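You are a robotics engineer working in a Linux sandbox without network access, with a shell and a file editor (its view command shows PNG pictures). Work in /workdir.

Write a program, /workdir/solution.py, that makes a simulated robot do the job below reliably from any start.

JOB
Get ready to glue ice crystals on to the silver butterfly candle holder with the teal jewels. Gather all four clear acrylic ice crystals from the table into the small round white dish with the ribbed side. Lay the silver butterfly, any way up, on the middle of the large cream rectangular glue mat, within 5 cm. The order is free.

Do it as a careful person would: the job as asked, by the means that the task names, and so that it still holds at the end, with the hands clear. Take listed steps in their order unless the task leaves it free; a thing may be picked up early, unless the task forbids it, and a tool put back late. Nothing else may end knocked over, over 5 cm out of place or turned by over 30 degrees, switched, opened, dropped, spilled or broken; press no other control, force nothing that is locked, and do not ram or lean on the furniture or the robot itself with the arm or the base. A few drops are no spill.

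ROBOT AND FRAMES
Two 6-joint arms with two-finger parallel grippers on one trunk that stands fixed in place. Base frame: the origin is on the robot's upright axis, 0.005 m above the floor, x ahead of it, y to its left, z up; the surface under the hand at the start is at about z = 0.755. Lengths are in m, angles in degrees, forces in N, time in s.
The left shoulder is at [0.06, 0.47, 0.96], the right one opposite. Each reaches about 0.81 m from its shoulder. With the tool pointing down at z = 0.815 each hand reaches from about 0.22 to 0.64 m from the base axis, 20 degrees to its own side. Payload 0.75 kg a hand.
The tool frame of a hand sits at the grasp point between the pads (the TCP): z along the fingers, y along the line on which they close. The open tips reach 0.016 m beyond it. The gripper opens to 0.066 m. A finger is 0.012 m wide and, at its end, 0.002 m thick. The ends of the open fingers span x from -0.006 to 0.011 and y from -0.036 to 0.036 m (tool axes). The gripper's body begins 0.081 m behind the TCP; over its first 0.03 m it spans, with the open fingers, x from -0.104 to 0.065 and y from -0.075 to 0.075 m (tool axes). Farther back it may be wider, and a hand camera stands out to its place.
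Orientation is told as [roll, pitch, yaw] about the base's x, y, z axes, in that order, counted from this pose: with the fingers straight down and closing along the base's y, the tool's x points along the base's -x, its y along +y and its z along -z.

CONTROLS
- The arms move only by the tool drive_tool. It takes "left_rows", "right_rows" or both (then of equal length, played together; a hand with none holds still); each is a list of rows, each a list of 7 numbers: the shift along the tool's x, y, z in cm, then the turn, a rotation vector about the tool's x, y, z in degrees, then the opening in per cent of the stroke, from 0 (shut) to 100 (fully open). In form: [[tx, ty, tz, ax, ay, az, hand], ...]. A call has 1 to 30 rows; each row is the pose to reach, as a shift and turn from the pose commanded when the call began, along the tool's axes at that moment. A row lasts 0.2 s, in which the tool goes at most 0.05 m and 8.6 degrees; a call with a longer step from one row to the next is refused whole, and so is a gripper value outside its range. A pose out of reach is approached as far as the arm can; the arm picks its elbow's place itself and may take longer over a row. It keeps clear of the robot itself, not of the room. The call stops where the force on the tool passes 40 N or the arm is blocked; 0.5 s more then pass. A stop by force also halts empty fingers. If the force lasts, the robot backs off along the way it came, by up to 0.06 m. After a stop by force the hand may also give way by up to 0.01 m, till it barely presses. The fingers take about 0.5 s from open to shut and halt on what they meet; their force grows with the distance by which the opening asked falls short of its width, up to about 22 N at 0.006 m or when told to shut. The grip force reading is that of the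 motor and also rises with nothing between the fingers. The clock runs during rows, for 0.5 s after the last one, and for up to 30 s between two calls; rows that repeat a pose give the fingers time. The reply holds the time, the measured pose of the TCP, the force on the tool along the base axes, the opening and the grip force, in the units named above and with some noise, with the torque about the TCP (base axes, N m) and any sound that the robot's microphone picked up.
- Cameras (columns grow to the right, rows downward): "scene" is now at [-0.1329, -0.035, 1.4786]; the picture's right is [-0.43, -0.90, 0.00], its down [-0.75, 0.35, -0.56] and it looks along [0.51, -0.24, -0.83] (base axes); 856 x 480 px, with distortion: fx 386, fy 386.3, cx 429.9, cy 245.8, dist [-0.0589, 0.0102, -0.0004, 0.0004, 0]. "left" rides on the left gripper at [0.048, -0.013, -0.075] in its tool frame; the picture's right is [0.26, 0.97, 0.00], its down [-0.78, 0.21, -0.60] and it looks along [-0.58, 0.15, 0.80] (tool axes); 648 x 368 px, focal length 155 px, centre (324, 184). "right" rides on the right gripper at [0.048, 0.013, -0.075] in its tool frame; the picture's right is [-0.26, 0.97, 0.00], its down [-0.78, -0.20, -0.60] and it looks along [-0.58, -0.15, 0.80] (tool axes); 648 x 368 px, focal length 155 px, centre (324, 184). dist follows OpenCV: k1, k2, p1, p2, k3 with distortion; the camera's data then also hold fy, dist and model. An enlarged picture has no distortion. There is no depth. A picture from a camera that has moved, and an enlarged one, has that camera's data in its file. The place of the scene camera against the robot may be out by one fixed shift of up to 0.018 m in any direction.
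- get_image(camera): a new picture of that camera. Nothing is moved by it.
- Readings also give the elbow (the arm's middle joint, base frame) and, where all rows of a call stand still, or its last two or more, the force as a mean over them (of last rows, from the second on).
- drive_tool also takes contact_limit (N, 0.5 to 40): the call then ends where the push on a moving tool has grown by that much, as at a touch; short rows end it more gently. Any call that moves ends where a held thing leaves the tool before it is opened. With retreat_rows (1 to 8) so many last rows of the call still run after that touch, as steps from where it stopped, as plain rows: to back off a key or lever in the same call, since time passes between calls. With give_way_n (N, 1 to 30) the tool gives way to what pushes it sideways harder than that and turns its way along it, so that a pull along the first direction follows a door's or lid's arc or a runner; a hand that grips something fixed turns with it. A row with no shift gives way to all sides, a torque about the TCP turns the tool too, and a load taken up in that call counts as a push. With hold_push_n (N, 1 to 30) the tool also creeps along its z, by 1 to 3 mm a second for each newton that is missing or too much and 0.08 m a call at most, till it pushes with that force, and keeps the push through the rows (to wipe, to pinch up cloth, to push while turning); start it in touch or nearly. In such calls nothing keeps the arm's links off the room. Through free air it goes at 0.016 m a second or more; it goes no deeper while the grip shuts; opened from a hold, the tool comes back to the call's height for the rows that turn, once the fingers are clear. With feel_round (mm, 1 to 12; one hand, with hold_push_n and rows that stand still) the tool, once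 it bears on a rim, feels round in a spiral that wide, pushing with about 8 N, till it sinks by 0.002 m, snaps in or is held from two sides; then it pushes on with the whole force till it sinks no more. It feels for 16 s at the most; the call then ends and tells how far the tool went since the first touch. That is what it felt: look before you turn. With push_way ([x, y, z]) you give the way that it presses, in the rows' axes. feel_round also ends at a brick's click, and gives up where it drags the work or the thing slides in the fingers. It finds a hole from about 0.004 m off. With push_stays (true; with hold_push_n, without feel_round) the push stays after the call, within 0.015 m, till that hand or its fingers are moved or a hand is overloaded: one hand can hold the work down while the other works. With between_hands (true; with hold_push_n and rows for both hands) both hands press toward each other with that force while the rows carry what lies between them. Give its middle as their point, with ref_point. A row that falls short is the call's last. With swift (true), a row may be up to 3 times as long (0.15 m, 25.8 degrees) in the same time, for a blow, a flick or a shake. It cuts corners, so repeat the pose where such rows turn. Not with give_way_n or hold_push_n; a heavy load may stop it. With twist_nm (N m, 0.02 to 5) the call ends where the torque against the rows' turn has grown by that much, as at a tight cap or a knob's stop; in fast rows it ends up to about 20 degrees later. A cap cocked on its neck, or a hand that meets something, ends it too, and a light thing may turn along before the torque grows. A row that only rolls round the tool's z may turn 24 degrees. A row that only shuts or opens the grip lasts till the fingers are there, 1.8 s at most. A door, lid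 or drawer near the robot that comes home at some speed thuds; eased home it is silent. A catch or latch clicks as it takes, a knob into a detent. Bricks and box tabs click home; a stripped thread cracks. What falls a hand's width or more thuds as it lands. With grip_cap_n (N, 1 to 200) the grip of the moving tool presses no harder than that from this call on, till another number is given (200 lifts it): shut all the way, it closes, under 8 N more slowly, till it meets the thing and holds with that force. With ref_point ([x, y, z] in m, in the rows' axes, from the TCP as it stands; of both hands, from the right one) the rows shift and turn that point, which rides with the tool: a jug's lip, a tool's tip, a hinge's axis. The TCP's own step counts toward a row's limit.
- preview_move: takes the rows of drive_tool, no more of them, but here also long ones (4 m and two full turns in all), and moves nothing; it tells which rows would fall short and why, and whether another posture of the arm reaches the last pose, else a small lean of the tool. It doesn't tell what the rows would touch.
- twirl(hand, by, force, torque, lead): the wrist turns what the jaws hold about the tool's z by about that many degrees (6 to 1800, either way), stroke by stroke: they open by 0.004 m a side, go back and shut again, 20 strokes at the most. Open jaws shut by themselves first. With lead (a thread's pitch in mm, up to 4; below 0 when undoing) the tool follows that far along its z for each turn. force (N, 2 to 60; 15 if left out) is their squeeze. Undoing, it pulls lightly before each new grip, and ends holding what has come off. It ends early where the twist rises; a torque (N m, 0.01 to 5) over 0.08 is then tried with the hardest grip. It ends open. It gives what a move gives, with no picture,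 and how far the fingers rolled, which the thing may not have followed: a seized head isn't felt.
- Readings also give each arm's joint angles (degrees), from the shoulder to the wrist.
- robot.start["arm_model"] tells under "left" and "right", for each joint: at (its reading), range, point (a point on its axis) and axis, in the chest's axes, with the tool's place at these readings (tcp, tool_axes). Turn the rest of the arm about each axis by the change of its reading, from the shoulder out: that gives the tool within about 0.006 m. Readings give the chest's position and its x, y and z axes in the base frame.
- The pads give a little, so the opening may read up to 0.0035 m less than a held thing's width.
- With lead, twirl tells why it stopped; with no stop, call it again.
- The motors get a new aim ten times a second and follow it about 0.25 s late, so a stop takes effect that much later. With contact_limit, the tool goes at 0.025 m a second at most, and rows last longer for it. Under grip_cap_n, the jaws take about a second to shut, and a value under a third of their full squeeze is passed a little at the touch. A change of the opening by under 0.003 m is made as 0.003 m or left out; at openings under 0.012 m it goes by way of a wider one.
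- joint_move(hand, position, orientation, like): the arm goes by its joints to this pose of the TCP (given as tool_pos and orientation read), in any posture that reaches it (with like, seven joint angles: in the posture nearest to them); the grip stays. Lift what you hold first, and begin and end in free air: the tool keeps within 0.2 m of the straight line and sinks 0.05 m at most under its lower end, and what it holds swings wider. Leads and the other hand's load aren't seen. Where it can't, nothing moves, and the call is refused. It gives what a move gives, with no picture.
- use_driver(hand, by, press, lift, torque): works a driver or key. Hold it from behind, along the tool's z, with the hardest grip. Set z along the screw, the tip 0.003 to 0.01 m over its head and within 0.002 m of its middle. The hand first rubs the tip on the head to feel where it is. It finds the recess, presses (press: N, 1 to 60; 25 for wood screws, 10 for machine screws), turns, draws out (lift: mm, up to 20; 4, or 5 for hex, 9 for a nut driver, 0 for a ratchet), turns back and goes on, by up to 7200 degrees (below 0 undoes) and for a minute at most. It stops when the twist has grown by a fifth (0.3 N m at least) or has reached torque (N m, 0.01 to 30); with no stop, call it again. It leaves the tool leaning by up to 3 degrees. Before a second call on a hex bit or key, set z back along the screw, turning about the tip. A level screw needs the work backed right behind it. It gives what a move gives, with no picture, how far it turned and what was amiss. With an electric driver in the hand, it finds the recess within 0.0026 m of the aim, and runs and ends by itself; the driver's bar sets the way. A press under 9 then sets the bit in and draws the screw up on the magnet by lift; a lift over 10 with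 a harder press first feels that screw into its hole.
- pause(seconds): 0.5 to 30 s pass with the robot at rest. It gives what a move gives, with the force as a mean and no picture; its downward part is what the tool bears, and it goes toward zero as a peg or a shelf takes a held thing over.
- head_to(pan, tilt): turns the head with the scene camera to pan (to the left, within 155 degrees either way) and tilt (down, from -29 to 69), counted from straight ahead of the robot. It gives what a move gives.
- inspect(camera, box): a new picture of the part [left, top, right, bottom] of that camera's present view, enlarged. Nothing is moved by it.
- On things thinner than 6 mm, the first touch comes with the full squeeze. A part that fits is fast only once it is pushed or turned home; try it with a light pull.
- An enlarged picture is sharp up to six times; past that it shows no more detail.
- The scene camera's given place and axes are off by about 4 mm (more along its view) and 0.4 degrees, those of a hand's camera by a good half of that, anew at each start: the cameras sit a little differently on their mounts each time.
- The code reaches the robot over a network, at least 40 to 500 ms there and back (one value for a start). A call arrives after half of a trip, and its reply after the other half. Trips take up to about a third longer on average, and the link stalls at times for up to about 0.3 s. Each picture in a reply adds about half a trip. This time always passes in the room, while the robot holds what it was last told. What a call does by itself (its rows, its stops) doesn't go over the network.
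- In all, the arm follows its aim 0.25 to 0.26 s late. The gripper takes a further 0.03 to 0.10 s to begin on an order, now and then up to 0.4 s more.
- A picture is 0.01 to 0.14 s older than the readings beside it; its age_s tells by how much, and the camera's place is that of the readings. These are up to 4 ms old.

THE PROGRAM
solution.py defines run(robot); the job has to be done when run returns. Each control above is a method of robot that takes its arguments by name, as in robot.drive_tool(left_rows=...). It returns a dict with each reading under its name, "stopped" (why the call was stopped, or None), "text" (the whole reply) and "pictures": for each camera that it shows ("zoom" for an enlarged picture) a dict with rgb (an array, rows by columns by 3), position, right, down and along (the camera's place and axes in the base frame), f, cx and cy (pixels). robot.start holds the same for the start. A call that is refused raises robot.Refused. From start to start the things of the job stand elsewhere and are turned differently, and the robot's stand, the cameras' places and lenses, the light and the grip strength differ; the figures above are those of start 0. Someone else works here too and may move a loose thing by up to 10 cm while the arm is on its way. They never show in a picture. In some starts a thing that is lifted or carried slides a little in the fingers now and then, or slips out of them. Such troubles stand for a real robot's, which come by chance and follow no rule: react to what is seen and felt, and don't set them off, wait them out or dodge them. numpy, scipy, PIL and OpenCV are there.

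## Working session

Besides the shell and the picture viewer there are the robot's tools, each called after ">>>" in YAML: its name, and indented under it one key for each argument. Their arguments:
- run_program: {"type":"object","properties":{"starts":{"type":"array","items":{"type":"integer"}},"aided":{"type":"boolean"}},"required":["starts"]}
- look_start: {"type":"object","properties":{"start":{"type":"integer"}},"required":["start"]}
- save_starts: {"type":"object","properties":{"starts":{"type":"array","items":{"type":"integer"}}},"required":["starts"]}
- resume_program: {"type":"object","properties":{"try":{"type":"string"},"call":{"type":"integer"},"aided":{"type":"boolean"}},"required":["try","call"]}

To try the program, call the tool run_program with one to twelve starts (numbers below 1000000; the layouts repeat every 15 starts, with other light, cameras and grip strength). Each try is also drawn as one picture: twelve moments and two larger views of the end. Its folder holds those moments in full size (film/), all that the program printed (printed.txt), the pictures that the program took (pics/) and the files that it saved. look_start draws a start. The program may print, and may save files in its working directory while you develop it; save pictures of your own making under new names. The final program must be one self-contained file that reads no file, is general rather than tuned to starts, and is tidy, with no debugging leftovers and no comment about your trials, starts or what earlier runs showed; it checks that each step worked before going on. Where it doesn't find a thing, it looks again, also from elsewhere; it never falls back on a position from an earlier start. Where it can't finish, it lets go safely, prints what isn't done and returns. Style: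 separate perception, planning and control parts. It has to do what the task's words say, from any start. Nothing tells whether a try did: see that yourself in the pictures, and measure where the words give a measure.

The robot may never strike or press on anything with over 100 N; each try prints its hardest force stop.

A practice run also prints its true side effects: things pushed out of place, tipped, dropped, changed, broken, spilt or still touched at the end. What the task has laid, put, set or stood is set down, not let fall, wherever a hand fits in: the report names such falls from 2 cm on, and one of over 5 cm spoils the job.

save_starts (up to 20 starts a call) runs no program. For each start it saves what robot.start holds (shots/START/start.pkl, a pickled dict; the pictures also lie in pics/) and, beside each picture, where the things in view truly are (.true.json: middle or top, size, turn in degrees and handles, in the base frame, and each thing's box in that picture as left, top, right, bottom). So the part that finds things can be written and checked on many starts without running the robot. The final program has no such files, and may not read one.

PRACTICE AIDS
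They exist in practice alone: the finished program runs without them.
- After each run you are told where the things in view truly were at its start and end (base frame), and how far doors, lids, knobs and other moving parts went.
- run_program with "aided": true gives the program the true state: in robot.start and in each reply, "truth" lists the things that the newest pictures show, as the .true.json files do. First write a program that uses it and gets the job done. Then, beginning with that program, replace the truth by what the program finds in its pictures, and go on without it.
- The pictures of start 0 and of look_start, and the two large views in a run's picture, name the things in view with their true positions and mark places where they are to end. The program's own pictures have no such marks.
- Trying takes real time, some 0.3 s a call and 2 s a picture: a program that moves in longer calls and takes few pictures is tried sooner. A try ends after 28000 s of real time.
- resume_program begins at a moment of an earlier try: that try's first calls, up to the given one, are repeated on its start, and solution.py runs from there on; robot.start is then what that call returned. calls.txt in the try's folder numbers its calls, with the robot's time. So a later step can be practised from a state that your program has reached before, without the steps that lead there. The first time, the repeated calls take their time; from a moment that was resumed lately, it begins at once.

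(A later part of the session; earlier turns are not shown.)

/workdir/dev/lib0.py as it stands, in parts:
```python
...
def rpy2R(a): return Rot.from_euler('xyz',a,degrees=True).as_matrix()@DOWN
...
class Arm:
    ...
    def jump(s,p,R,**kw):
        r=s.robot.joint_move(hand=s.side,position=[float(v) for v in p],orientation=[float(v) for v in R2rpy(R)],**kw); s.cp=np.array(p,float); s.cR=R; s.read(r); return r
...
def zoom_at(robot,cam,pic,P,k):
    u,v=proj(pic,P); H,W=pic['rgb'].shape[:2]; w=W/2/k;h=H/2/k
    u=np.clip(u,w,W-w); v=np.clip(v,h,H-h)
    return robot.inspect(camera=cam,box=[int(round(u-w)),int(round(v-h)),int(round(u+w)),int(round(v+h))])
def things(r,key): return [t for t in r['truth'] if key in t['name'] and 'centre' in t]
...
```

```bash
cd /workdir; head -62 runs/003_start1/printed.txt | cut -c1-230 | sed 's/ left t [0-9.]*//; s/ None$//; s/  */ /g'; ls runs/003_start1/pics/*.png | xargs -n1 basename | tr '\n' ' '
cat > dev/mont.py <<'E'
import sys,cv2,numpy as np
def mont(ims,cols,w=None):
    if w: ims=[cv2.resize(i,(w,int(i.shape[0]*w/i.shape[1])),interpolation=cv2.INTER_AREA) for i in ims]
    H=max(i.shape[0] for i in ims);W=max(i.shape[1] for i in ims)
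    out=np.zeros((H*((len(ims)+cols-1)//cols),W*cols,3),np.uint8)
    for k,i in enumerate(ims):
        if i.ndim==2: i=np.dstack([i]*3)
        out[k//cols*H:k//cols*H+i.shape[0],k%cols*W:k%cols*W+i.shape[1]]=i
    return out
if __name__=='__main__':
    cv2.imwrite('tmp/a.png',mont([cv2.imread(f) for f in sys.argv[3:]],int(sys.argv[1]),int(sys.argv[2])))
E
python3 dev/mont.py 3 0 $(ls runs/003_start1/pics/*zoom.png | sed -n 2,7p)
```

```text
{'name': 'jewelled butterfly candle holder', 'centre': [0.612, 0.132, 0.772], 'size': [0.129, 0.085, 0.108], 'yaw': 152.0, 'tilt': 113, 'foot_top_z': [0.712, 0.832]}
view cmd [0.5556 0.1715 0.9203] err mm [-3.9 4.7 -9.4] rot [ 1. 1.3 -0. ] dq [-0.2 0.28 0.82 -0.08 0.44 -0.28] F [-15.6 9.8 0.6] w 0.066 0.0
[{'name': 'jewelled butterfly candle holder', 'centre': [0.612, 0.132, 0.772], 'size': [0.129, 0.085, 0.108], 'yaw': 152.0, 'tilt': 113, 'foot_top_z': [0.712, 0.832]}]
view cmd [0.5198 0.1966 0.887 ] err mm [ -2.5 -0.9 -20.4] rot [ 0.9 1.8 -0.3] dq [ 0.18 2.36 -0.29 -0.4 0.16 0.42] F [13.8 -7.7 -9.2] w 0.066 0.1
[{'name': 'jewelled butterfly candle holder', 'centre': [0.612, 0.132, 0.772], 'size': [0.129, 0.085, 0.108], 'yaw': 152.0, 'tilt': 113, 'foot_top_z': [0.712, 0.832]}]
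view cmd [0.612 0.2316 0.9056] err mm [-3.6 -1.4 -8.5] rot [ 0.1 0.9 -0.2] dq [ 0.2 0.34 1. 0.18 -0.33 -0.38] F [-28.9 3.9 0.6] w 0.066 0.0
[{'name': 'jewelled butterfly candle holder', 'centre': [0.612, 0.132, 0.772], 'size': [0.129, 0.085, 0.108], 'yaw': 152.0, 'tilt': 113, 'foot_top_z': [0.712, 0.832]}]
-120 45 it found no way there; nothing moved
view cmd [0.5139 0.1147 0.9056] err mm [ -0.4 2.7 -26.4] rot [ 1.7 1.7 -0.1] dq [-0.27 2.68 -0.06 0.1 0.48 0.03] F [ 14.1 -16.4 -6.5] w 0.066 0.1
[{'name': 'jewelled butterfly candle holder', 'centre': [0.612, 0.132, 0.772], 'size': [0.129, 0.085, 0.108], 'yaw': 152.0, 'tilt': 113, 'foot_top_z': [0.712, 0.832]}]
50 45 it found no way there; nothing moved
{'name': 'acrylic ice crystal', 'centre': [0.421, 0.298, 0.761], 'size': [0.027, 0.02, 0.014], 'yaw': 3.0, 'tilt': 0, 'foot_top_z': [0.754, 0.768]}
hover cmd [0.421 0.298 0.961] err mm [ 0. -2.6 -14.6] rot [0.6 1.6 0.4] dq [ 0.21 2.07 -0. 0.18 -0.41 0.46] F [16.5 -8.7 1.1] w 0.066 0.0
h cmd [0.421 0.298 0.861] err mm [-1.2 -0.5 1. ] rot [-0.1 0.2 0.1] dq [ 0.01 -0.12 -0.03 0.18 0.31 -0.04] F [ 4.4 -2.2 6.1] w 0.066 0.1
h cmd [0.421 0.298 0.821] err mm [-0.8 -0.7 -0.7] rot [-0.1 0.2 0. ] dq [ 0.01 0.07 0.04 0.18 -0.06 -0.03] F [ 4.4 -3.1 6.7] w 0.066 0.0
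h cmd [0.421 0.298 0.801] err mm [-1.2 -0.4 -1. ] rot [-0.1 0.2 0.1] dq [ 0.01 0.07 0.1 0.17 -0.11 -0.03] F [ 4.1 -2.6 4.8] w 0.066 0.0
h cmd [0.421 0.298 0.791] err mm [-1.4 -0.5 -0.4] rot [-0.1 0.1 0. ] dq [ 0.01 -0.04 0.18 0.27 -0.08 -0.13] F [ 4.6 -2.7 6.3] w 0.066 0.2
[2, 0, 0] cmd [0.423 0.298 0.791] err mm [-4. 0.8 -3.3] rot [-0. 0.4 0.1] dq [ 0.04 0.11 0.63 0.17 -0.39 -0.01] F [-7.2 1.3 4.3] w 0.066 0.1
[2, 0, 0] cmd [0.425 0.298 0.791] err mm [-6.5 1.3 -4.3] rot [0.1 0.7 0.1] dq [ 0.16 0.07 1.09 0.17 -0.5 0.11] F [-13.9 5.3 3.2] w 0.066 0.1
[2, 0, 0] cmd [0.427 0.298 0.791] err mm [-6.1 1.6 -4.5] rot [0.2 0.7 0.1] dq [ 0.08 0.13 1.05 0.18 -0.42 0.03] F [-14.7 5.5 2.7] w 0.066 0.2
[2, 0, 0] cmd [0.429 0.298 0.791] err mm [-6.5 0.8 -3.8] rot [0.2 0.7 0.1] dq [ 0.2 -0.02 1.01 0.18 -0.33 0.15] F [-15.1 6.7 2.7] w 0.066 0.1
[-2, 0, 0] cmd [0.427 0.298 0.791] err mm [-4.4 0.8 -3.9] rot [0.2 0.8 0.1] dq [ 0.08 0.33 0.55 0.18 -0.02 0.03] F [-5.8 2.9 2. ] w 0.066 0.1
[-2, 0, 0] cmd [0.425 0.298 0.791] err mm [-3. 1.1 -4.3] rot [0.2 0.8 0.1] dq [-0.04 0.57 0.19 0.17 0.1 -0.09] F [ 8.3 -2.8 1.8] w 0.066 0.1
[-2, 0, 0] cmd [0.423 0.298 0.791] err mm [-2.9 2.2 -5.9] rot [0.3 1. 0.1] dq [-0.16 0.81 0.13 0.17 0.01 -0.21] F [ 9.5 -2.4 0.4] w 0.066 0.0
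[-2, 0, 0] cmd [0.421 0.298 0.791] err mm [-1.8 2.1 -6.8] rot [0.3 1. 0.1] dq [-0.29 1.06 -0.12 0.17 0.02 -0.33] F [ 9.3 -3.5 -0.1] w 0.066 0.1
[0, 2, 0] cmd [0.421 0.3 0.791] err mm [-2.9 0.3 -7.5] rot [0.3 1.1 0.1] dq [ 0.07 1.17 -0.14 0.17 0.03 -0.07] F [ 8.3 -4.9 -1. ] w 0.066 0.1
[0, 2, 0] cmd [0.421 0.302 0.791] err mm [-3.6 -0.7 -8. ] rot [0.4 1.2 0.1] dq [ 0.23 1.28 -0.25 0.17 0.12 0.19] F [ 9.7 -5.7 -1.2] w 0.066 0.1
[0, 2, 0] cmd [0.421 0.304 0.791] err mm [-3.3 -1.1 -8.7] rot [0.4 1.2 0.1] dq [ 0.19 1.4 -0.26 0.18 0.12 0.15] F [10. -5.3 -1.7] w 0.066 0.1
[0, -2, 0] cmd [0.421 0.302 0.791] err mm [-3.3 1. -8.7] rot [0.4 1.2 0.1] dq [-0.07 1.28 -0.05 0.17 0.02 -0.11] F [ 4.9 -1.7 -2.5] w 0.066 0.1
[0, -2, 0] cmd [0.421 0.3 0.791] err mm [-3.6 2.5 -8.7] rot [0.4 1.2 0.1] dq [-0.23 1.17 0.16 0.17 -0.07 -0.27] F [ 3.9 -1.9 0.1] w 0.066 0.0
[0, -2, 0] cmd [0.421 0.298 0.791] err mm [-4.6 2.9 -8.6] rot [0.4 1.2 0.1] dq [-0.19 1.06 0.38 0.17 -0.18 -0.23] F [ 0.1 0.9 -1.4] w 0.066 0.0
[0, 0, 0] cmd [0.421 0.298 0.791] err mm [-4.8 2.6 -8.6] rot [0.4 1.2 0.1] dq [-0.19 1.06 0.38 0.17 -0.18 -0.23] F [-0.9 1.2 -0.4] w 0.066 0.1
[0, 0, 0] cmd [0.421 0.298 0.791] err mm [-4.8 2.6 -8.6] rot [0.4 1.2 0.1] dq [-0.09 1.06 0.38 0.17 -0.18 -0.23] F [-0.8 1.3 -0.7] w 0.066 0.0
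down cmd [0.421 0.298 0.789] err mm [-4.2 2.2 -6.8] rot [0.3 1.1 0.1] dq [-0.09 0.79 0.34 0.17 -0.07 -0.23] F [-0.7 0.9 2.5] w 0.066 0.1
down cmd [0.421 0.298 0.787] err mm [-3.5 1.9 -4.6] rot [0.2 0.8 0.1] dq [-0.09 0.52 0.31 0.17 -0.07 -0.23] F [-1.3 1.2 3.3] w 0.066 0.1
down cmd [0.421 0.298 0.785] err mm [-2.6 1.6 -3.7] rot [0.1 0.6 0.1] dq [-0.09 0.35 0.27 0.17 -0.07 -0.23] F [-3.8 2.7 5.5] w 0.066 0.0
down cmd [0.421 0.298 0.783] err mm [-1.1 0.7 -2. ] rot [-0.1 0.2 0.1] dq [-0.09 0.18 0.24 0.27 -0.27 -0.23] F [ 4.7 -2. 5.6] w 0.066 0.0
down cmd [0.421 0.298 0.781] err mm [-1.1 0.5 -1.6] rot [-0.1 0.2 0.1] dq [-0.09 0.11 0.22 0.27 -0.17 -0.23] F [ 2.9 -1.1 6.5] w 0.066 0.0
down cmd [0.421 0.298 0.779] err mm [-1.1 0.7 -1.5] rot [-0.1 0.2 0.1] dq [-0.09 0.13 0.19 0.27 -0.17 -0.23] F [2.1 0.9 5.8] w 0.066 0.0
down cmd [0.421 0.298 0.777] err mm [-1.2 0.8 -1.2] rot [-0.1 0.2 0.1] dq [-0.09 0.06 0.17 0.27 -0.17 -0.23] F [2.9 0.1 5.2] w 0.066 0.0
down cmd [0.421 0.298 0.775] err mm [-1.5 1. -1.7] rot [-0.1 0.2 0.1] dq [-0.09 0.08 0.35 0.27 -0.27 -0.23] F [ 4.6 -0.6 5.8] w 0.066 0.1
down cmd [0.421 0.298 0.773] err mm [-2.5 1.3 -2.3] rot [-0. 0.4 0.1] dq [-0.09 0.21 0.33 0.27 -0.08 -0.23] F [-1.3 1.4 5.5] w 0.066 0.1
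down cmd [0.421 0.298 0.771] err mm [-2.5 1.3 -0.5] rot [-0. 0.4 0.1] dq [-0.09 -0.07 0.32 0.27 0.12 -0.23] F [-2.7 1.3 9.1] w 0.066 0.0
down cmd [0.421 0.298 0.769] err mm [-2.3 1.2 1.4] rot [ 0. 0.4 -0.1] dq [-0.09 -0.35 0.3 0.27 0.41 -0.43] F [-4. 1.7 13.7] w 0.0658 0.2
down cmd [0.421 0.298 0.767] err mm [-2. 1. 3.3] rot [ 0. 0.3 -0.3] dq [-0.09 -0.63 0.29 0.27 0.6 -0.63] F [-2.9 1.7 16.5] w 0.0655 0.1
down cmd [0.421 0.298 0.765] err mm [-1.8 0.8 5.2] rot [-0.1 0.2 -0.5] dq [-0.09 -0.92 0.29 0.27 0.79 -0.83] F [-5.9 2.5 21.8] w 0.0653 0.0
down cmd [0.421 0.298 0.763] err mm [-1.7 0.8 7.2] rot [-0.1 0.2 -0.5] dq [-0.09 -1.2 0.28 0.27 1.08 -0.83] F [-10.3 5.3 23.5] w 0.0653 0.0
down cmd [0.421 0.298 0.761] err mm [-1.6 0.6 9.2] rot [-0.1 0.2 -0.7] dq [-0.09 -1.49 0.28 0.27 1.27 -1.03] F [-10.6 7.3 27.8] w 0.065 0.2
down cmd [0.421 0.298 0.759] err mm [-1.4 0.5 11.1] rot [-0.1 0.1 -1. ] dq [-0.09 -1.77 0.28 0.27 1.55 -1.23] F [-10.2 6. 29.2] w 0.0648 0.1
up cmd [0.421 0.298 0.763] err mm [-1.4 0.5 7.1] rot [-0.1 0.1 -1. ] dq [-0.09 -1.2 0.28 0.27 0.98 -1.23] F [-9.7 6.2 24.5] w 0.0648 0.0
up cmd [0.421 0.298 0.767] err mm [-1.5 0.7 3.2] rot [-0.1 0.2 -1. ] dq [-0.09 -0.63 0.29 0.17 0.4 -1.23] F [-12.1 6.6 18.9] w 0.065 0.0
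up cmd [0.421 0.298 0.771] err mm [-1.8 1. -0.7] rot [ 0. 0.3 -0.6] dq [-0.09 -0.07 0.32 0.17 0.02 -0.93] F [-7.7 4.5 10.6] w 0.0655 0.0
up cmd [0.421 0.298 0.775] err mm [-2.2 1.2 -4.5] rot [ 0.1 0.4 -0. ] dq [-0.09 0.48 0.35 0.17 -0.47 -0.23] F [-3.9 0.9 2.5] w 0.066 0.0
up cmd [0.421 0.298 0.779] err mm [-3. 1.6 -8.3] rot [0.1 0.7 0.4] dq [-0.09 1.03 0.39 0.27 -0.77 0.07] F [-0.2 0.4 -0.6] w 0.066 0.1
up cmd [0.421 0.298 0.783] err mm [ -5.2 2.5 -12. ] rot [0.5 1.3 0.4] dq [-0.09 1.58 0.44 0.17 -0.57 0.17] F [ 3.7 -0.8 -5.3] w 0.066 0.0
up cmd [0.421 0.298 0.787] err mm [ -7.6 4. -16. ] rot [0.8 2. 0.3] dq [-0.09 2.12 0.51 0.17 -0.37 0.07] F [ 4.7 -2.7 -6.9] w 0.066 0.1
up cmd [0.421 0.298 0.791] err mm [ -9.1 4.3 -17.6] rot [0.9 2.3 0.3] dq [-0.09 2.26 0.58 0.17 -0.38 -0.03] F [ 1.5 -0.5 -8.6] w 0.066 0.1
contact cmd [0.421 0.298 0.751] err mm [-5.8 3. 22.4] rot [0.6 1.4 0.3] dq [-0.09 -3.33 0.31 0.07 4.59 0.07] F [ 1.5 -0.4 -1.9] w 0.066 0.1 stopped in row 6 (left hand): the force on the tool changed by as much a
time_s: 90.7
left_tool_pos: [0.4152, 0.301, 0.7734]
left_orientation: [0.6, 1.4, 0.3]
left_ft_force: [1.5, -0.4, -1.9]
000_left.png 000_right.png 000_scene.png 002_scene.png 003_zoom.png 005_left.png 006_zoom.png 009_left.png 010_zoom.png 013_left.png 014_zoom.png 018_left.png 019_zoom.png 025_left.png 026_zoom.png 028_left.png 029_zoom.png 032_left.png 033_zoom.png 035_left.png 036_zoom.png 076_left.png 077_zoom.png 
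```

View /workdir/tmp/a.png

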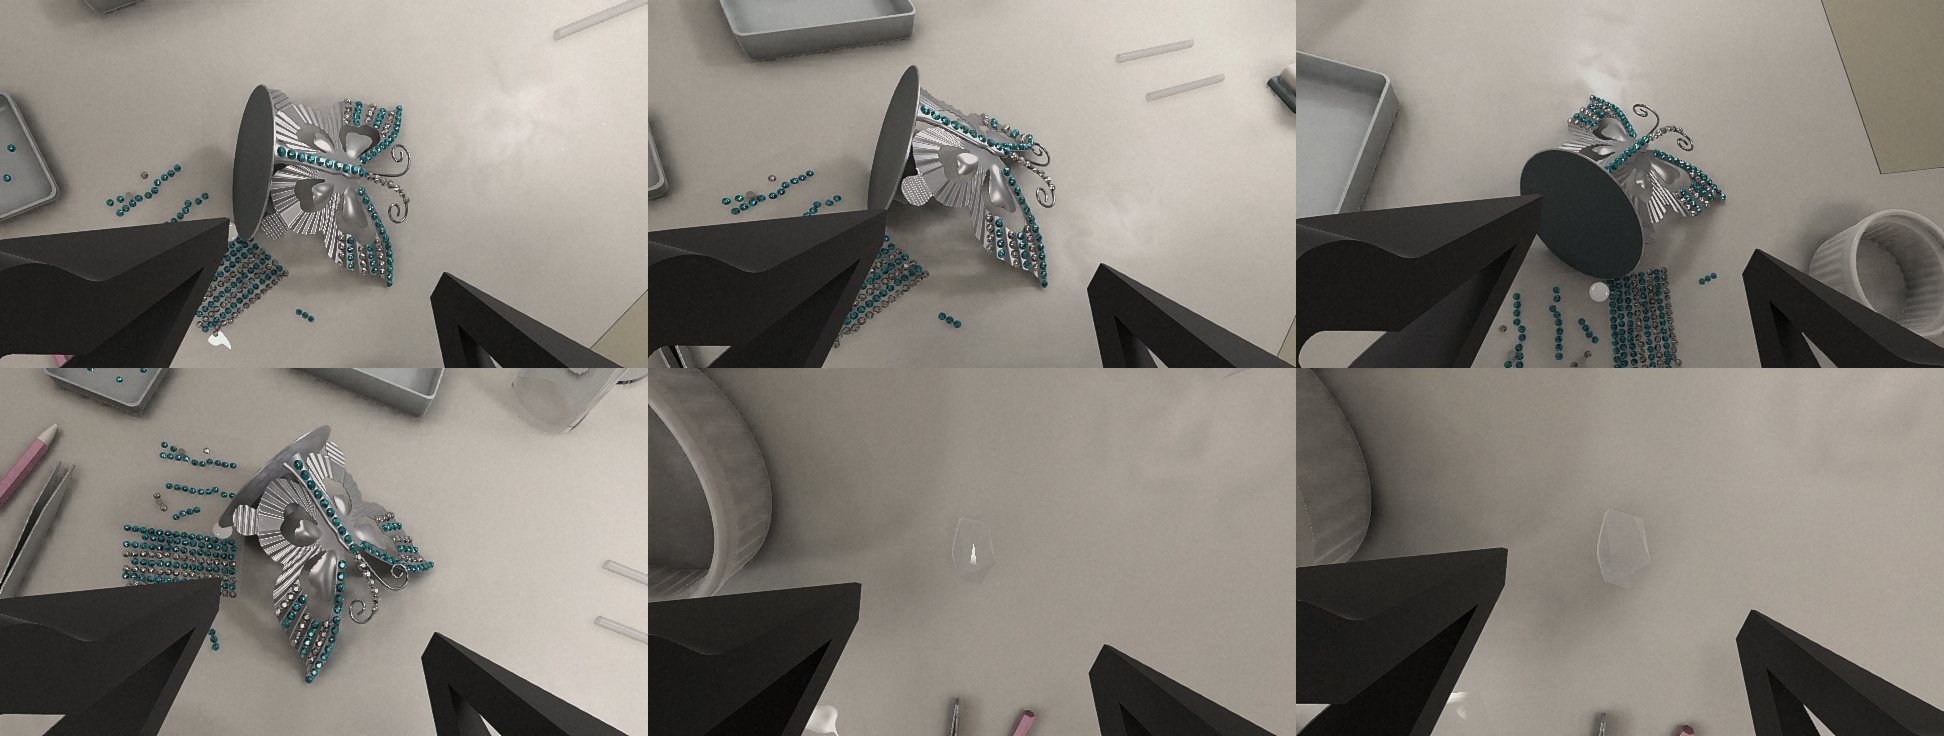

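```bash
cd /workdir && cat dev/lib0.py - > solution.py <<'E'
def ray(p,uv):
    K=np.array([[p['f'],0,p['cx']],[0,p.get('fy',p['f']),p['cy']],[0,0,1.]])
    n=cv2.undistortPoints(np.array(uv,float).reshape(-1,1,2),K,np.array(p.get('dist',np.zeros(5)))).reshape(-1,2)
    return n[:,:1]*p['right']+n[:,1:]*p['down']+p['along']
def run(robot):
    for side,s in(('left',1),('right',-1)):
        A=Arm(robot,side)
        for az,rad in((60,0.3),(130,0.36)):
            a=np.radians(az*s)
            A.jump([A.sh[0]+rad*np.cos(a),A.sh[1]+rad*np.sin(a),1.09],rpy2R([0,0,az*s]))
    out={'tiles':[],'close':[]}
    r=robot.get_image(camera='scene'); p=r['pictures']['scene']; out['truth']=r['truth']; out['start']=robot.start['truth']
    c=np.mean([t['centre'] for k in('crystal','dish') for t in things(r,k)],0)
    m=np.array(things(r,'mat')[0]['centre'])
    W,H=856,480;k=4
    for v in np.linspace(0,H-H/k,5):
        for u in np.linspace(0,W-W/k,5):
            g=np.stack(np.meshgrid(np.linspace(u+20,u+W/k-20,8),np.linspace(v+14,v+H/k-14,6)),-1).reshape(-1,2)
            d=ray(p,g); P=p['position']+d*((0.76-p['position'][2])/d[:,2])[:,None]
            br=p['rgb'][g[:,1].astype(int),g[:,0].astype(int)].mean(1)
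            ok=((np.linalg.norm(P-c,axis=1)<0.27)|(np.linalg.norm(P-m,axis=1)<0.15))&(br>110)
            if ok.sum()>=1: robot.inspect(camera='scene',box=[int(u),int(v),int(u+W/k),int(v+H/k)]); out['tiles'].append(1)
    for key,k in(('crystal',6),('dish',6),('butterfly',6),('mat',3)):
        for t in things(r,key): zoom_at(robot,'scene',p,t['centre'],k); out['close'].append(t)
    json.dump(out,open('survey.json','w'))
E
python3 - <<'E'
import sys; sys.path.insert(0,'/workdir')
from solution import *
for s,pts in((0,[(607,212),(765,391),(0,458)]),(9,[(985-856,274),(1630-856,280)]),(2,[(358,778-480),(171,903-480)])):
    p=pickle.load(open(f'/workdir/shots/{s}/start.pkl','rb'))['pictures']['scene']
    d=ray(p,pts); print(p['position']+d*((0.833-p['position'][2])/d[:,2])[:,None])
E
```

```text
[[ 0.17789676 -0.6074887   0.833     ]
 [-0.24249483 -0.60303955  0.833     ]
 [ 0.1871722   0.55422549  0.833     ]]
[[ 0.19347789  0.60564729  0.833     ]
 [ 0.19413347 -0.68140637  0.833     ]]
[[ 0.17930914  0.59166077  0.833     ]
 [-0.23554818  0.60114005  0.833     ]]
```

>>> run_program:
  starts: [0,1,2,3,4,5,6,7,8,9,10,11]
  aided: true

```text
start 0: the program ran to its end; ended at 14 s after 19 calls; force stops 0; side effects: none; picture: runs/004_start0/film.png
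truly, at the start (base frame, m): acrylic ice crystal middle [0.442, 0.069, 0.763], turned 81.0 degrees; bead dish top [0.443, -0.153, 0.763], turned -157.0 degrees; acrylic ice crystal middle [0.5, 0.061, 0.763], turned -176.0 degrees; acrylic ice crystal middle [0.337, -0.121, 0.763], turned 134.0 degrees; acrylic ice crystal middle [0.258, -0.129, 0.763], turned -57.0 degrees; jewelled butterfly candle holder middle [0.618, -0.186, 0.774], turned 147.0 degrees; silicone glue mat middle [0.33, -0.382, 0.756], turned -83.0 degrees; bead dish middle [0.443, -0.153, 0.778], turned -157.0 degrees; hot glue stick middle [0.575, -0.56, 0.867], turned -97.0 degrees; tweezers leg middle [0.581, 0.0, 0.76], turned to -0.0 degrees (shut 0.0, open 4.0); tweezers middle [0.587, -0.005, 0.76], turned 0.0 degrees; seven-stone rhinestone strip middle [0.564, 0.111, 0.757], turned -93.0 degrees; wax gem picker middle [0.604, 0.029, 0.759], turned -11.0 degrees; seven-stone rhinestone strip middle [0.584, 0.11, 0.757], turned -93.0 degrees; glue gun trigger middle [0.57, -0.6, 0.832], slid to -0.0 (shut 0.0, open 0.008); cordless glue gun middle [0.568, -0.618, 0.819], turned -97.0 degrees
truly, at the end (base frame, m): acrylic ice crystal middle [0.442, 0.069, 0.763], turned 81.0 degrees; bead dish top [0.443, -0.153, 0.763], turned -157.0 degrees; acrylic ice crystal middle [0.5, 0.061, 0.763], turned -176.0 degrees; acrylic ice crystal middle [0.337, -0.121, 0.763], turned 134.0 degrees; acrylic ice crystal middle [0.258, -0.129, 0.763], turned -57.0 degrees; jewelled butterfly candle holder middle [0.618, -0.186, 0.774], turned 147.0 degrees; silicone glue mat middle [0.33, -0.382, 0.756], turned -83.0 degrees
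truly, parts that move: tweezers leg turns from 0 (shut) to 4 (open) degrees: -0 at the start, -0 to -0 on the way, -0 at the end; glue gun trigger slides from 0 (shut) to 8 (open) mm: -0 at the start, -0 to -0 on the way, -0 at the end

start 1: the program ran to its end; ended at 21 s after 19 calls; force stops 0; side effects: lamp arm was changed; picture: runs/004_start1/film.png
truly, at the start (base frame, m): acrylic ice crystal middle [0.421, 0.298, 0.761], turned 3.0 degrees; bead dish top [0.417, 0.167, 0.762], turned -88.0 degrees; acrylic ice crystal middle [0.331, 0.376, 0.761], turned -34.0 degrees; acrylic ice crystal middle [0.276, 0.225, 0.761], turned -35.0 degrees; acrylic ice crystal middle [0.279, 0.138, 0.761], turned -152.0 degrees; jewelled butterfly candle holder middle [0.612, 0.132, 0.772], turned 152.0 degrees; silicone glue mat middle [0.341, -0.084, 0.754], turned 109.0 degrees; bead dish middle [0.417, 0.167, 0.777], turned -88.0 degrees; hot glue stick middle [0.602, -0.245, 0.865], turned -92.0 degrees; seven-stone rhinestone strip middle [0.531, 0.423, 0.755], turned -88.0 degrees; hot glue stick middle [0.645, -0.122, 0.757], turned -92.0 degrees; seven-stone rhinestone strip middle [0.551, 0.423, 0.755], turned -88.0 degrees; cordless glue gun middle [0.6, -0.303, 0.818], turned -92.0 degrees; tweezers leg middle [0.558, 0.314, 0.758], turned to -0.0 degrees (shut 0.0, open 4.0); spare rhinestone sheet middle [0.581, 0.425, 0.754], turned -88.0 degrees; wax gem picker middle [0.579, 0.345, 0.757], turned -6.0 degrees
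truly, at the end (base frame, m): acrylic ice crystal middle [0.421, 0.298, 0.761], turned 3.0 degrees; bead dish top [0.417, 0.167, 0.762], turned -88.0 degrees; acrylic ice crystal middle [0.331, 0.376, 0.761], turned -34.0 degrees; acrylic ice crystal middle [0.276, 0.225, 0.761], turned -35.0 degrees; acrylic ice crystal middle [0.279, 0.138, 0.761], turned -152.0 degrees; jewelled butterfly candle holder middle [0.612, 0.132, 0.772], turned 152.0 degrees; silicone glue mat middle [0.341, -0.084, 0.754], turned 109.0 degrees
truly, parts that move: tweezers leg turns from 0 (shut) to 4 (open) degrees: -0 at the start, -0 to -0 on the way, -0 at the end

start 2: the program ran to its end; ended at 11 s after 17 calls; force stops 0; side effects: none; picture: runs/004_start2/film.png
truly, at the start (base frame, m): acrylic ice crystal middle [0.309, 0.682, 0.771], turned -170.0 degrees; acrylic ice crystal middle [0.273, 0.77, 0.771], turned -118.0 degrees; acrylic ice crystal middle [0.405, 0.526, 0.771], turned -143.0 degrees; acrylic ice crystal middle [0.327, 0.563, 0.771], turned 32.0 degrees; jewelled butterfly candle holder middle [0.631, 0.721, 0.782], turned -160.0 degrees; silicone glue mat middle [0.616, 0.36, 0.765], turned 116.0 degrees; bead dish middle [0.516, 0.589, 0.787], turned -48.0 degrees
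truly, at the end (base frame, m): acrylic ice crystal middle [0.309, 0.682, 0.771], turned -170.0 degrees; acrylic ice crystal middle [0.273, 0.77, 0.771], turned -118.0 degrees; acrylic ice crystal middle [0.405, 0.526, 0.771], turned -143.0 degrees; acrylic ice crystal middle [0.327, 0.563, 0.771], turned 32.0 degrees; jewelled butterfly candle holder middle [0.631, 0.721, 0.782], turned -160.0 degrees; silicone glue mat middle [0.616, 0.36, 0.765], turned 116.0 degrees

start 3: the program ran to its end; ended at 15 s after 19 calls; force stops 0; side effects: none; picture: runs/004_start3/film.png
truly, at the start (base frame, m): acrylic ice crystal middle [0.317, -0.052, 0.758], turned -38.0 degrees; bead dish top [0.425, -0.136, 0.759], turned 171.0 degrees; acrylic ice crystal middle [0.435, 0.08, 0.758], turned 20.0 degrees; acrylic ice crystal middle [0.227, -0.052, 0.758], turned 99.0 degrees; acrylic ice crystal middle [0.327, -0.15, 0.758], turned 63.0 degrees; jewelled butterfly candle holder middle [0.599, -0.205, 0.77], turned 157.0 degrees; silicone glue mat middle [0.427, -0.5, 0.752], turned 77.0 degrees; bead dish middle [0.425, -0.136, 0.774], turned 171.0 degrees; seven-stone rhinestone strip middle [0.494, 0.079, 0.752], turned -83.0 degrees; tweezers leg middle [0.53, -0.028, 0.756], turned to -0.0 degrees (shut 0.0, open 4.0); seven-stone rhinestone strip middle [0.514, 0.081, 0.752], turned -83.0 degrees; tweezers middle [0.537, -0.031, 0.756], turned 10.0 degrees; wax gem picker middle [0.548, 0.005, 0.755], turned -1.0 degrees; seven-stone rhinestone strip middle [0.534, 0.084, 0.752], turned -83.0 degrees; spare rhinestone sheet middle [0.544, 0.085, 0.751], turned -83.0 degrees; seven-stone rhinestone strip middle [0.553, 0.086, 0.752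], turned -83.0 degrees
truly, at the end (base frame, m): acrylic ice crystal middle [0.317, -0.052, 0.758], turned -38.0 degrees; bead dish top [0.425, -0.136, 0.759], turned 171.0 degrees; acrylic ice crystal middle [0.435, 0.08, 0.758], turned 20.0 degrees; acrylic ice crystal middle [0.227, -0.052, 0.758], turned 99.0 degrees; acrylic ice crystal middle [0.327, -0.15, 0.758], turned 63.0 degrees; jewelled butterfly candle holder middle [0.599, -0.205, 0.77], turned 157.0 degrees; silicone glue mat middle [0.427, -0.5, 0.752], turned 77.0 degrees
truly, parts that move: tweezers leg turns from 0 (shut) to 4 (open) degrees: -0 at the start, -0 to -0 on the way, -0 at the end

start 4: the program ran to its end; ended at 13 s after 17 calls; force stops 0; side effects: none; picture: runs/004_start4/film.png
truly, at the start (base frame, m): acrylic ice crystal middle [0.383, 0.202, 0.772], turned -16.0 degrees; bead dish top [0.478, 0.151, 0.773], turned 100.0 degrees; acrylic ice crystal middle [0.48, 0.416, 0.772], turned 173.0 degrees; acrylic ice crystal middle [0.42, 0.353, 0.772], turned 23.0 degrees; acrylic ice crystal middle [0.317, 0.257, 0.772], turned 124.0 degrees; jewelled butterfly candle holder middle [0.642, 0.154, 0.783], turned 159.0 degrees; silicone glue mat middle [0.44, -0.108, 0.765], turned -164.0 degrees; bead dish middle [0.478, 0.151, 0.788], turned 100.0 degrees; tweezers middle [0.575, 0.325, 0.769], turned 12.0 degrees; tweezers leg middle [0.567, 0.329, 0.769], turned to -0.0 degrees (shut 0.0, open 4.0); large rhinestone sheet middle [0.619, 0.249, 0.765], turned -68.0 degrees; wax gem picker middle [0.584, 0.362, 0.768], turned 1.0 degrees; seven-stone rhinestone strip middle [0.528, 0.434, 0.766], turned -81.0 degrees; seven-stone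 rhinestone strip middle [0.548, 0.437, 0.766], turned -81.0 degrees; hot glue stick middle [0.675, -0.222, 0.876], turned -85.0 degrees; spare rhinestone sheet middle [0.577, 0.442, 0.765], turned -81.0 degrees
truly, at the end (base frame, m): acrylic ice crystal middle [0.383, 0.202, 0.772], turned -16.0 degrees; bead dish top [0.478, 0.151, 0.773], turned 100.0 degrees; acrylic ice crystal middle [0.48, 0.416, 0.772], turned 173.0 degrees; acrylic ice crystal middle [0.42, 0.353, 0.772], turned 23.0 degrees; acrylic ice crystal middle [0.317, 0.257, 0.772], turned 124.0 degrees; jewelled butterfly candle holder middle [0.642, 0.154, 0.783], turned 159.0 degrees; silicone glue mat middle [0.44, -0.108, 0.765], turned -164.0 degrees
truly, parts that move: tweezers leg turns from 0 (shut) to 4 (open) degrees: -0 at the start, -0 to -0 on the way, -0 at the end; glue gun trigger slides from 0 (shut) to 8 (open) mm: -0 at the start, -0 to -0 on the way, -0 at the end

start 5: the program ran to its end; ended at 12 s after 18 calls; force stops 0; side effects: none; picture: runs/004_start5/film.png
truly, at the start (base frame, m): acrylic ice crystal middle [0.432, 0.295, 0.762], turned 84.0 degrees; bead dish top [0.476, 0.17, 0.763], turned 0.0 degrees; acrylic ice crystal middle [0.317, 0.435, 0.762], turned 120.0 degrees; acrylic ice crystal middle [0.31, 0.301, 0.762], turned 57.0 degrees; acrylic ice crystal middle [0.293, 0.173, 0.762], turned -165.0 degrees; jewelled butterfly candle holder middle [0.632, 0.217, 0.773], turned 161.0 degrees; silicone glue mat middle [0.412, -0.103, 0.755], turned -20.0 degrees; bead dish middle [0.476, 0.17, 0.778], turned 0.0 degrees; tweezers leg middle [0.552, 0.389, 0.759], turned to -0.0 degrees (shut 0.0, open 4.0);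 tweezers middle [0.56, 0.386, 0.759], turned 14.0 degrees; wax gem picker middle [0.568, 0.423, 0.758], turned 3.0 degrees; spare rhinestone sheet middle [0.559, 0.502, 0.755], turned -79.0 degrees; large rhinestone sheet middle [0.607, 0.312, 0.755], turned -66.0 degrees; teaspoon middle [0.558, 0.588, 0.762], turned 5.0 degrees; hot glue stick middle [0.678, -0.157, 0.866], turned -83.0 degrees
truly, at the end (base frame, m): acrylic ice crystal middle [0.432, 0.295, 0.762], turned 84.0 degrees; bead dish top [0.476, 0.17, 0.763], turned 0.0 degrees; acrylic ice crystal middle [0.317, 0.435, 0.762], turned 120.0 degrees; acrylic ice crystal middle [0.31, 0.301, 0.762], turned 57.0 degrees; acrylic ice crystal middle [0.293, 0.173, 0.762], turned -165.0 degrees; jewelled butterfly candle holder middle [0.632, 0.217, 0.773], turned 161.0 degrees; silicone glue mat middle [0.412, -0.103, 0.755], turned -20.0 degrees
truly, parts that move: tweezers leg turns from 0 (shut) to 4 (open) degrees: -0 at the start, -0 to -0 on the way, -0 at the end

start 6: the program ran to its end; ended at 21 s after 21 calls; force stops 0; side effects: none; picture: runs/004_start6/film.png
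truly, at the start (base frame, m): acrylic ice crystal middle [0.421, 0.252, 0.772], turned 50.0 degrees; bead dish top [0.457, 0.094, 0.772], turned -75.0 degrees; acrylic ice crystal middle [0.376, 0.384, 0.772], turned -20.0 degrees; acrylic ice crystal middle [0.471, 0.277, 0.772], turned 76.0 degrees; acrylic ice crystal middle [0.335, 0.073, 0.772], turned 138.0 degrees; jewelled butterfly candle holder middle [0.66, 0.108, 0.783], turned 159.0 degrees; silicone glue mat middle [0.495, -0.199, 0.765], turned 109.0 degrees; bead dish middle [0.457, 0.094, 0.787], turned -75.0 degrees; hot glue stick middle [0.693, -0.268, 0.876], turned -85.0 degrees; tweezers middle [0.593, 0.279, 0.769], turned 12.0 degrees; tweezers leg middle [0.586, 0.282, 0.769], turned to -0.0 degrees (shut 0.0, open 4.0); large rhinestone sheet middle [0.637, 0.203, 0.765], turned -68.0 degrees; glue gun trigger middle [0.696, -0.307, 0.841], slid to -0.0 (shut 0.0, open 0.008); wax gem picker middle [0.602, 0.315, 0.768], turned 1.0 degrees; cordless glue gun middle [0.698, -0.326, 0.828], turned -85.0 degrees; seven-stone rhinestone strip middle [0.546, 0.387, 0.766], turned -81.0 degrees
truly, at the end (base frame, m): acrylic ice crystal middle [0.421, 0.252, 0.772], turned 50.0 degrees; bead dish top [0.457, 0.094, 0.772], turned -75.0 degrees; acrylic ice crystal middle [0.376, 0.384, 0.772], turned -20.0 degrees; acrylic ice crystal middle [0.471, 0.277, 0.772], turned 76.0 degrees; acrylic ice crystal middle [0.335, 0.073, 0.772], turned 138.0 degrees; jewelled butterfly candle holder middle [0.66, 0.108, 0.783], turned 159.0 degrees; silicone glue mat middle [0.495, -0.199, 0.765], turned 109.0 degrees
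truly, parts that move: tweezers leg turns from 0 (shut) to 4 (open) degrees: -0 at the start, -0 to -0 on the way, -0 at the end; glue gun trigger slides from 0 (shut) to 8 (open) mm: -0 at the start, -0 to -0 on the way, -0 at the end

start 7: the program ran to its end; ended at 14 s after 20 calls; force stops 0; side effects: lamp arm was changed; picture: runs/004_start7/film.png
truly, at the start (base frame, m): acrylic ice crystal middle [0.32, 0.147, 0.759], turned 179.0 degrees; bead dish top [0.384, 0.068, 0.759], turned -155.0 degrees; acrylic ice crystal middle [0.355, 0.306, 0.759], turned -90.0 degrees; acrylic ice crystal middle [0.349, 0.359, 0.759], turned -35.0 degrees; acrylic ice crystal middle [0.243, 0.09, 0.759], turned -107.0 degrees; jewelled butterfly candle holder middle [0.601, 0.115, 0.77], turned 156.0 degrees; silicone glue mat middle [0.39, -0.203, 0.752], turned -83.0 degrees; bead dish middle [0.384, 0.068, 0.774], turned -155.0 degrees; spare rhinestone sheet middle [0.552, 0.406, 0.752], turned -84.0 degrees; wax gem picker middle [0.555, 0.326, 0.755], turned -2.0 degrees; tweezers leg middle [0.536, 0.293, 0.756], turned to -0.0 degrees (shut 0.0, open 4.0); tweezers middle [0.543, 0.29, 0.756], turned 9.0 degrees; hot glue stick middle [0.651, -0.136, 0.755], turned -88.0 degrees; teaspoon middle [0.559, 0.491, 0.758], turned 0.0 degrees; gift card middle [0.51, 0.599, 0.752], turned -85.0 degrees; cordless glue gun middle [0.617, -0.32, 0.815], turned -88.0 degrees
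truly, at the end (base frame, m): acrylic ice crystal middle [0.32, 0.147, 0.759], turned 179.0 degrees; bead dish top [0.384, 0.068, 0.759], turned -155.0 degrees; acrylic ice crystal middle [0.355, 0.306, 0.759], turned -90.0 degrees; acrylic ice crystal middle [0.349, 0.359, 0.759], turned -35.0 degrees; acrylic ice crystal middle [0.243, 0.09, 0.759], turned -107.0 degrees; jewelled butterfly candle holder middle [0.601, 0.115, 0.77], turned 156.0 degrees; silicone glue mat middle [0.39, -0.203, 0.752], turned -83.0 degrees
truly, parts that move: tweezers leg turns from 0 (shut) to 4 (open) degrees: -0 at the start, -0 to -0 on the way, -0 at the end

start 8: the program ran to its end; ended at 13 s after 18 calls; force stops 0; side effects: none; picture: runs/004_start8/film.png
truly, at the start (base frame, m): acrylic ice crystal middle [0.491, 0.394, 0.772], turned -35.0 degrees; bead dish top [0.462, 0.109, 0.772], turned 111.0 degrees; acrylic ice crystal middle [0.579, 0.436, 0.772], turned 179.0 degrees; acrylic ice crystal middle [0.447, 0.351, 0.772], turned 87.0 degrees; acrylic ice crystal middle [0.405, 0.255, 0.772], turned 119.0 degrees; jewelled butterfly candle holder middle [0.694, 0.185, 0.783], turned 149.0 degrees; silicone glue mat middle [0.432, -0.097, 0.765], turned 152.0 degrees; bead dish middle [0.462, 0.109, 0.787], turned 111.0 degrees; hot glue stick middle [0.662, -0.191, 0.876], turned -95.0 degrees; cordless glue gun middle [0.657, -0.248, 0.828], turned -95.0 degrees; hot glue stick middle [0.551, -0.388, 0.77], turned -95.0 degrees; glue stick tray middle [0.564, -0.389, 0.773], turned -95.0 degrees; hot glue stick middle [0.563, -0.391, 0.77], turned -95.0 degrees
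truly, at the end (base frame, m): acrylic ice crystal middle [0.491, 0.394, 0.772], turned -35.0 degrees; bead dish top [0.462, 0.109, 0.772], turned 111.0 degrees; acrylic ice crystal middle [0.579, 0.436, 0.772], turned 179.0 degrees; acrylic ice crystal middle [0.447, 0.351, 0.772], turned 87.0 degrees; acrylic ice crystal middle [0.405, 0.255, 0.772], turned 119.0 degrees; jewelled butterfly candle holder middle [0.694, 0.185, 0.783], turned 149.0 degrees; silicone glue mat middle [0.432, -0.097, 0.765], turned 152.0 degrees

start 9: the program ran to its end; ended at 13 s after 17 calls; force stops 0; side effects: none; picture: runs/004_start9/film.png
truly, at the start (base frame, m): acrylic ice crystal middle [0.411, 0.235, 0.775], turned 103.0 degrees; bead dish top [0.39, 0.042, 0.776], turned -84.0 degrees; acrylic ice crystal middle [0.343, 0.214, 0.775], turned -89.0 degrees; acrylic ice crystal middle [0.3, 0.131, 0.775], turned -66.0 degrees; acrylic ice crystal middle [0.291, -0.019, 0.775], turned 94.0 degrees; jewelled butterfly candle holder middle [0.63, 0.061, 0.787], turned 150.0 degrees; silicone glue mat middle [0.401, -0.19, 0.769], turned -90.0 degrees; bead dish middle [0.39, 0.042, 0.791], turned -84.0 degrees; tweezers leg middle [0.585, 0.246, 0.773], turned to -0.0 degrees (shut 0.0, open 4.0); tweezers middle [0.592, 0.241, 0.773], turned 3.0 degrees; wax gem picker middle [0.607, 0.276, 0.772], turned -8.0 degrees; spare rhinestone sheet middle [0.613, 0.355, 0.768], turned -90.0 degrees; large rhinestone sheet middle [0.624, 0.159, 0.768], turned -77.0 degrees; hot glue stick middle [0.603, -0.315, 0.88], turned -94.0 degrees; teaspoon middle [0.629, 0.439, 0.775], turned -6.0 degrees
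truly, at the end (base frame, m): acrylic ice crystal middle [0.411, 0.235, 0.775], turned 103.0 degrees; bead dish top [0.39, 0.042, 0.776], turned -84.0 degrees; acrylic ice crystal middle [0.343, 0.214, 0.775], turned -89.0 degrees; acrylic ice crystal middle [0.3, 0.131, 0.775], turned -66.0 degrees; acrylic ice crystal middle [0.291, -0.019, 0.775], turned 94.0 degrees; jewelled butterfly candle holder middle [0.63, 0.061, 0.787], turned 150.0 degrees; silicone glue mat middle [0.401, -0.19, 0.769], turned -90.0 degrees
truly, parts that move: tweezers leg turns from 0 (shut) to 4 (open) degrees: -0 at the start, -0 to -0 on the way, -0 at the end

start 10: the program ran to its end; ended at 16 s after 19 calls; force stops 0; side effects: none; picture: runs/004_start10/film.png
truly, at the start (base frame, m): acrylic ice crystal middle [0.445, 0.31, 0.766], turned -6.0 degrees; bead dish top [0.506, 0.196, 0.767], turned -10.0 degrees; acrylic ice crystal middle [0.349, 0.325, 0.766], turned 129.0 degrees; acrylic ice crystal middle [0.494, 0.292, 0.766], turned 8.0 degrees; acrylic ice crystal middle [0.403, 0.013, 0.766], turned 104.0 degrees; jewelled butterfly candle holder middle [0.68, 0.149, 0.777], turned 156.0 degrees; silicone glue mat middle [0.441, -0.156, 0.759], turned -127.0 degrees; bead dish middle [0.506, 0.196, 0.782], turned -10.0 degrees; hot glue stick middle [0.692, -0.228, 0.87], turned -88.0 degrees; tweezers middle [0.623, 0.324, 0.763], turned 9.0 degrees; tweezers leg middle [0.616, 0.328, 0.763], turned to -0.0 degrees (shut 0.0, open 4.0); large rhinestone sheet middle [0.663, 0.245, 0.759], turned -71.0 degrees; cordless glue gun middle [0.693, -0.286, 0.823], turned -88.0 degrees; wax gem picker middle [0.635, 0.36, 0.762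], turned -2.0 degrees
truly, at the end (base frame, m): acrylic ice crystal middle [0.445, 0.31, 0.766], turned -6.0 degrees; bead dish top [0.506, 0.196, 0.767], turned -10.0 degrees; acrylic ice crystal middle [0.349, 0.325, 0.766], turned 129.0 degrees; acrylic ice crystal middle [0.494, 0.292, 0.766], turned 8.0 degrees; acrylic ice crystal middle [0.403, 0.013, 0.766], turned 104.0 degrees; jewelled butterfly candle holder middle [0.68, 0.149, 0.777], turned 156.0 degrees; silicone glue mat middle [0.441, -0.156, 0.759], turned -127.0 degrees
truly, parts that move: tweezers leg turns from 0 (shut) to 4 (open) degrees: -0 at the start, -0 to -0 on the way, -0 at the end

start 11: the program ran to its end; ended at 11 s after 15 calls; force stops 1, the hardest at 49 N; side effects: none; picture: runs/004_start11/film.png
truly, at the start (base frame, m): acrylic ice crystal middle [0.745, -0.498, 0.768], turned -178.0 degrees; bead dish top [0.574, -0.506, 0.769], turned 68.0 degrees; acrylic ice crystal middle [0.667, -0.469, 0.768], turned 145.0 degrees; acrylic ice crystal middle [0.547, -0.397, 0.768], turned -117.0 degrees; acrylic ice crystal middle [0.46, -0.538, 0.768], turned 131.0 degrees; jewelled butterfly candle holder middle [0.744, -0.716, 0.779], turned 114.0 degrees; silicone glue mat middle [0.426, -0.788, 0.762], turned 172.0 degrees
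truly, at the end (base frame, m): acrylic ice crystal middle [0.745, -0.498, 0.768], turned -178.0 degrees; acrylic ice crystal middle [0.667, -0.469, 0.768], turned 145.0 degrees; acrylic ice crystal middle [0.547, -0.397, 0.768], turned -117.0 degrees; acrylic ice crystal middle [0.46, -0.538, 0.768], turned 131.0 degrees; jewelled butterfly candle holder middle [0.744, -0.716, 0.779], turned 114.0 degrees; silicone glue mat middle [0.426, -0.788, 0.762], turned 172.0 degrees
```

```bash
cd /workdir; head -5 runs/004_start{1,7,11}/calls.txt; python3 dev/mont.py 4 420 $(ls runs/004_start1/film/*.png | sed -n '1p;3p;4p;12p') $(ls runs/004_start7/film/*.png | sed -n '1p;3p;4p;12p') $(ls runs/004_start11/film/*.png | sed -n '1p;3p;4p;12p')
```

```text
==> runs/004_start1/calls.txt <==
1 2.4 s joint_move
2 4.8 s joint_move
3 8.2 s joint_move
4 10.8 s joint_move
5 11.2 s get_image

==> runs/004_start7/calls.txt <==
1 2.3 s joint_move
2 4.5 s joint_move
3 7.7 s joint_move
4 9.9 s joint_move
5 10.1 s get_image

==> runs/004_start11/calls.txt <==
1 4.0 s joint_move
2 5.5 s joint_move
3 7.8 s joint_move
4 9.9 s joint_move
5 10.0 s get_image
```

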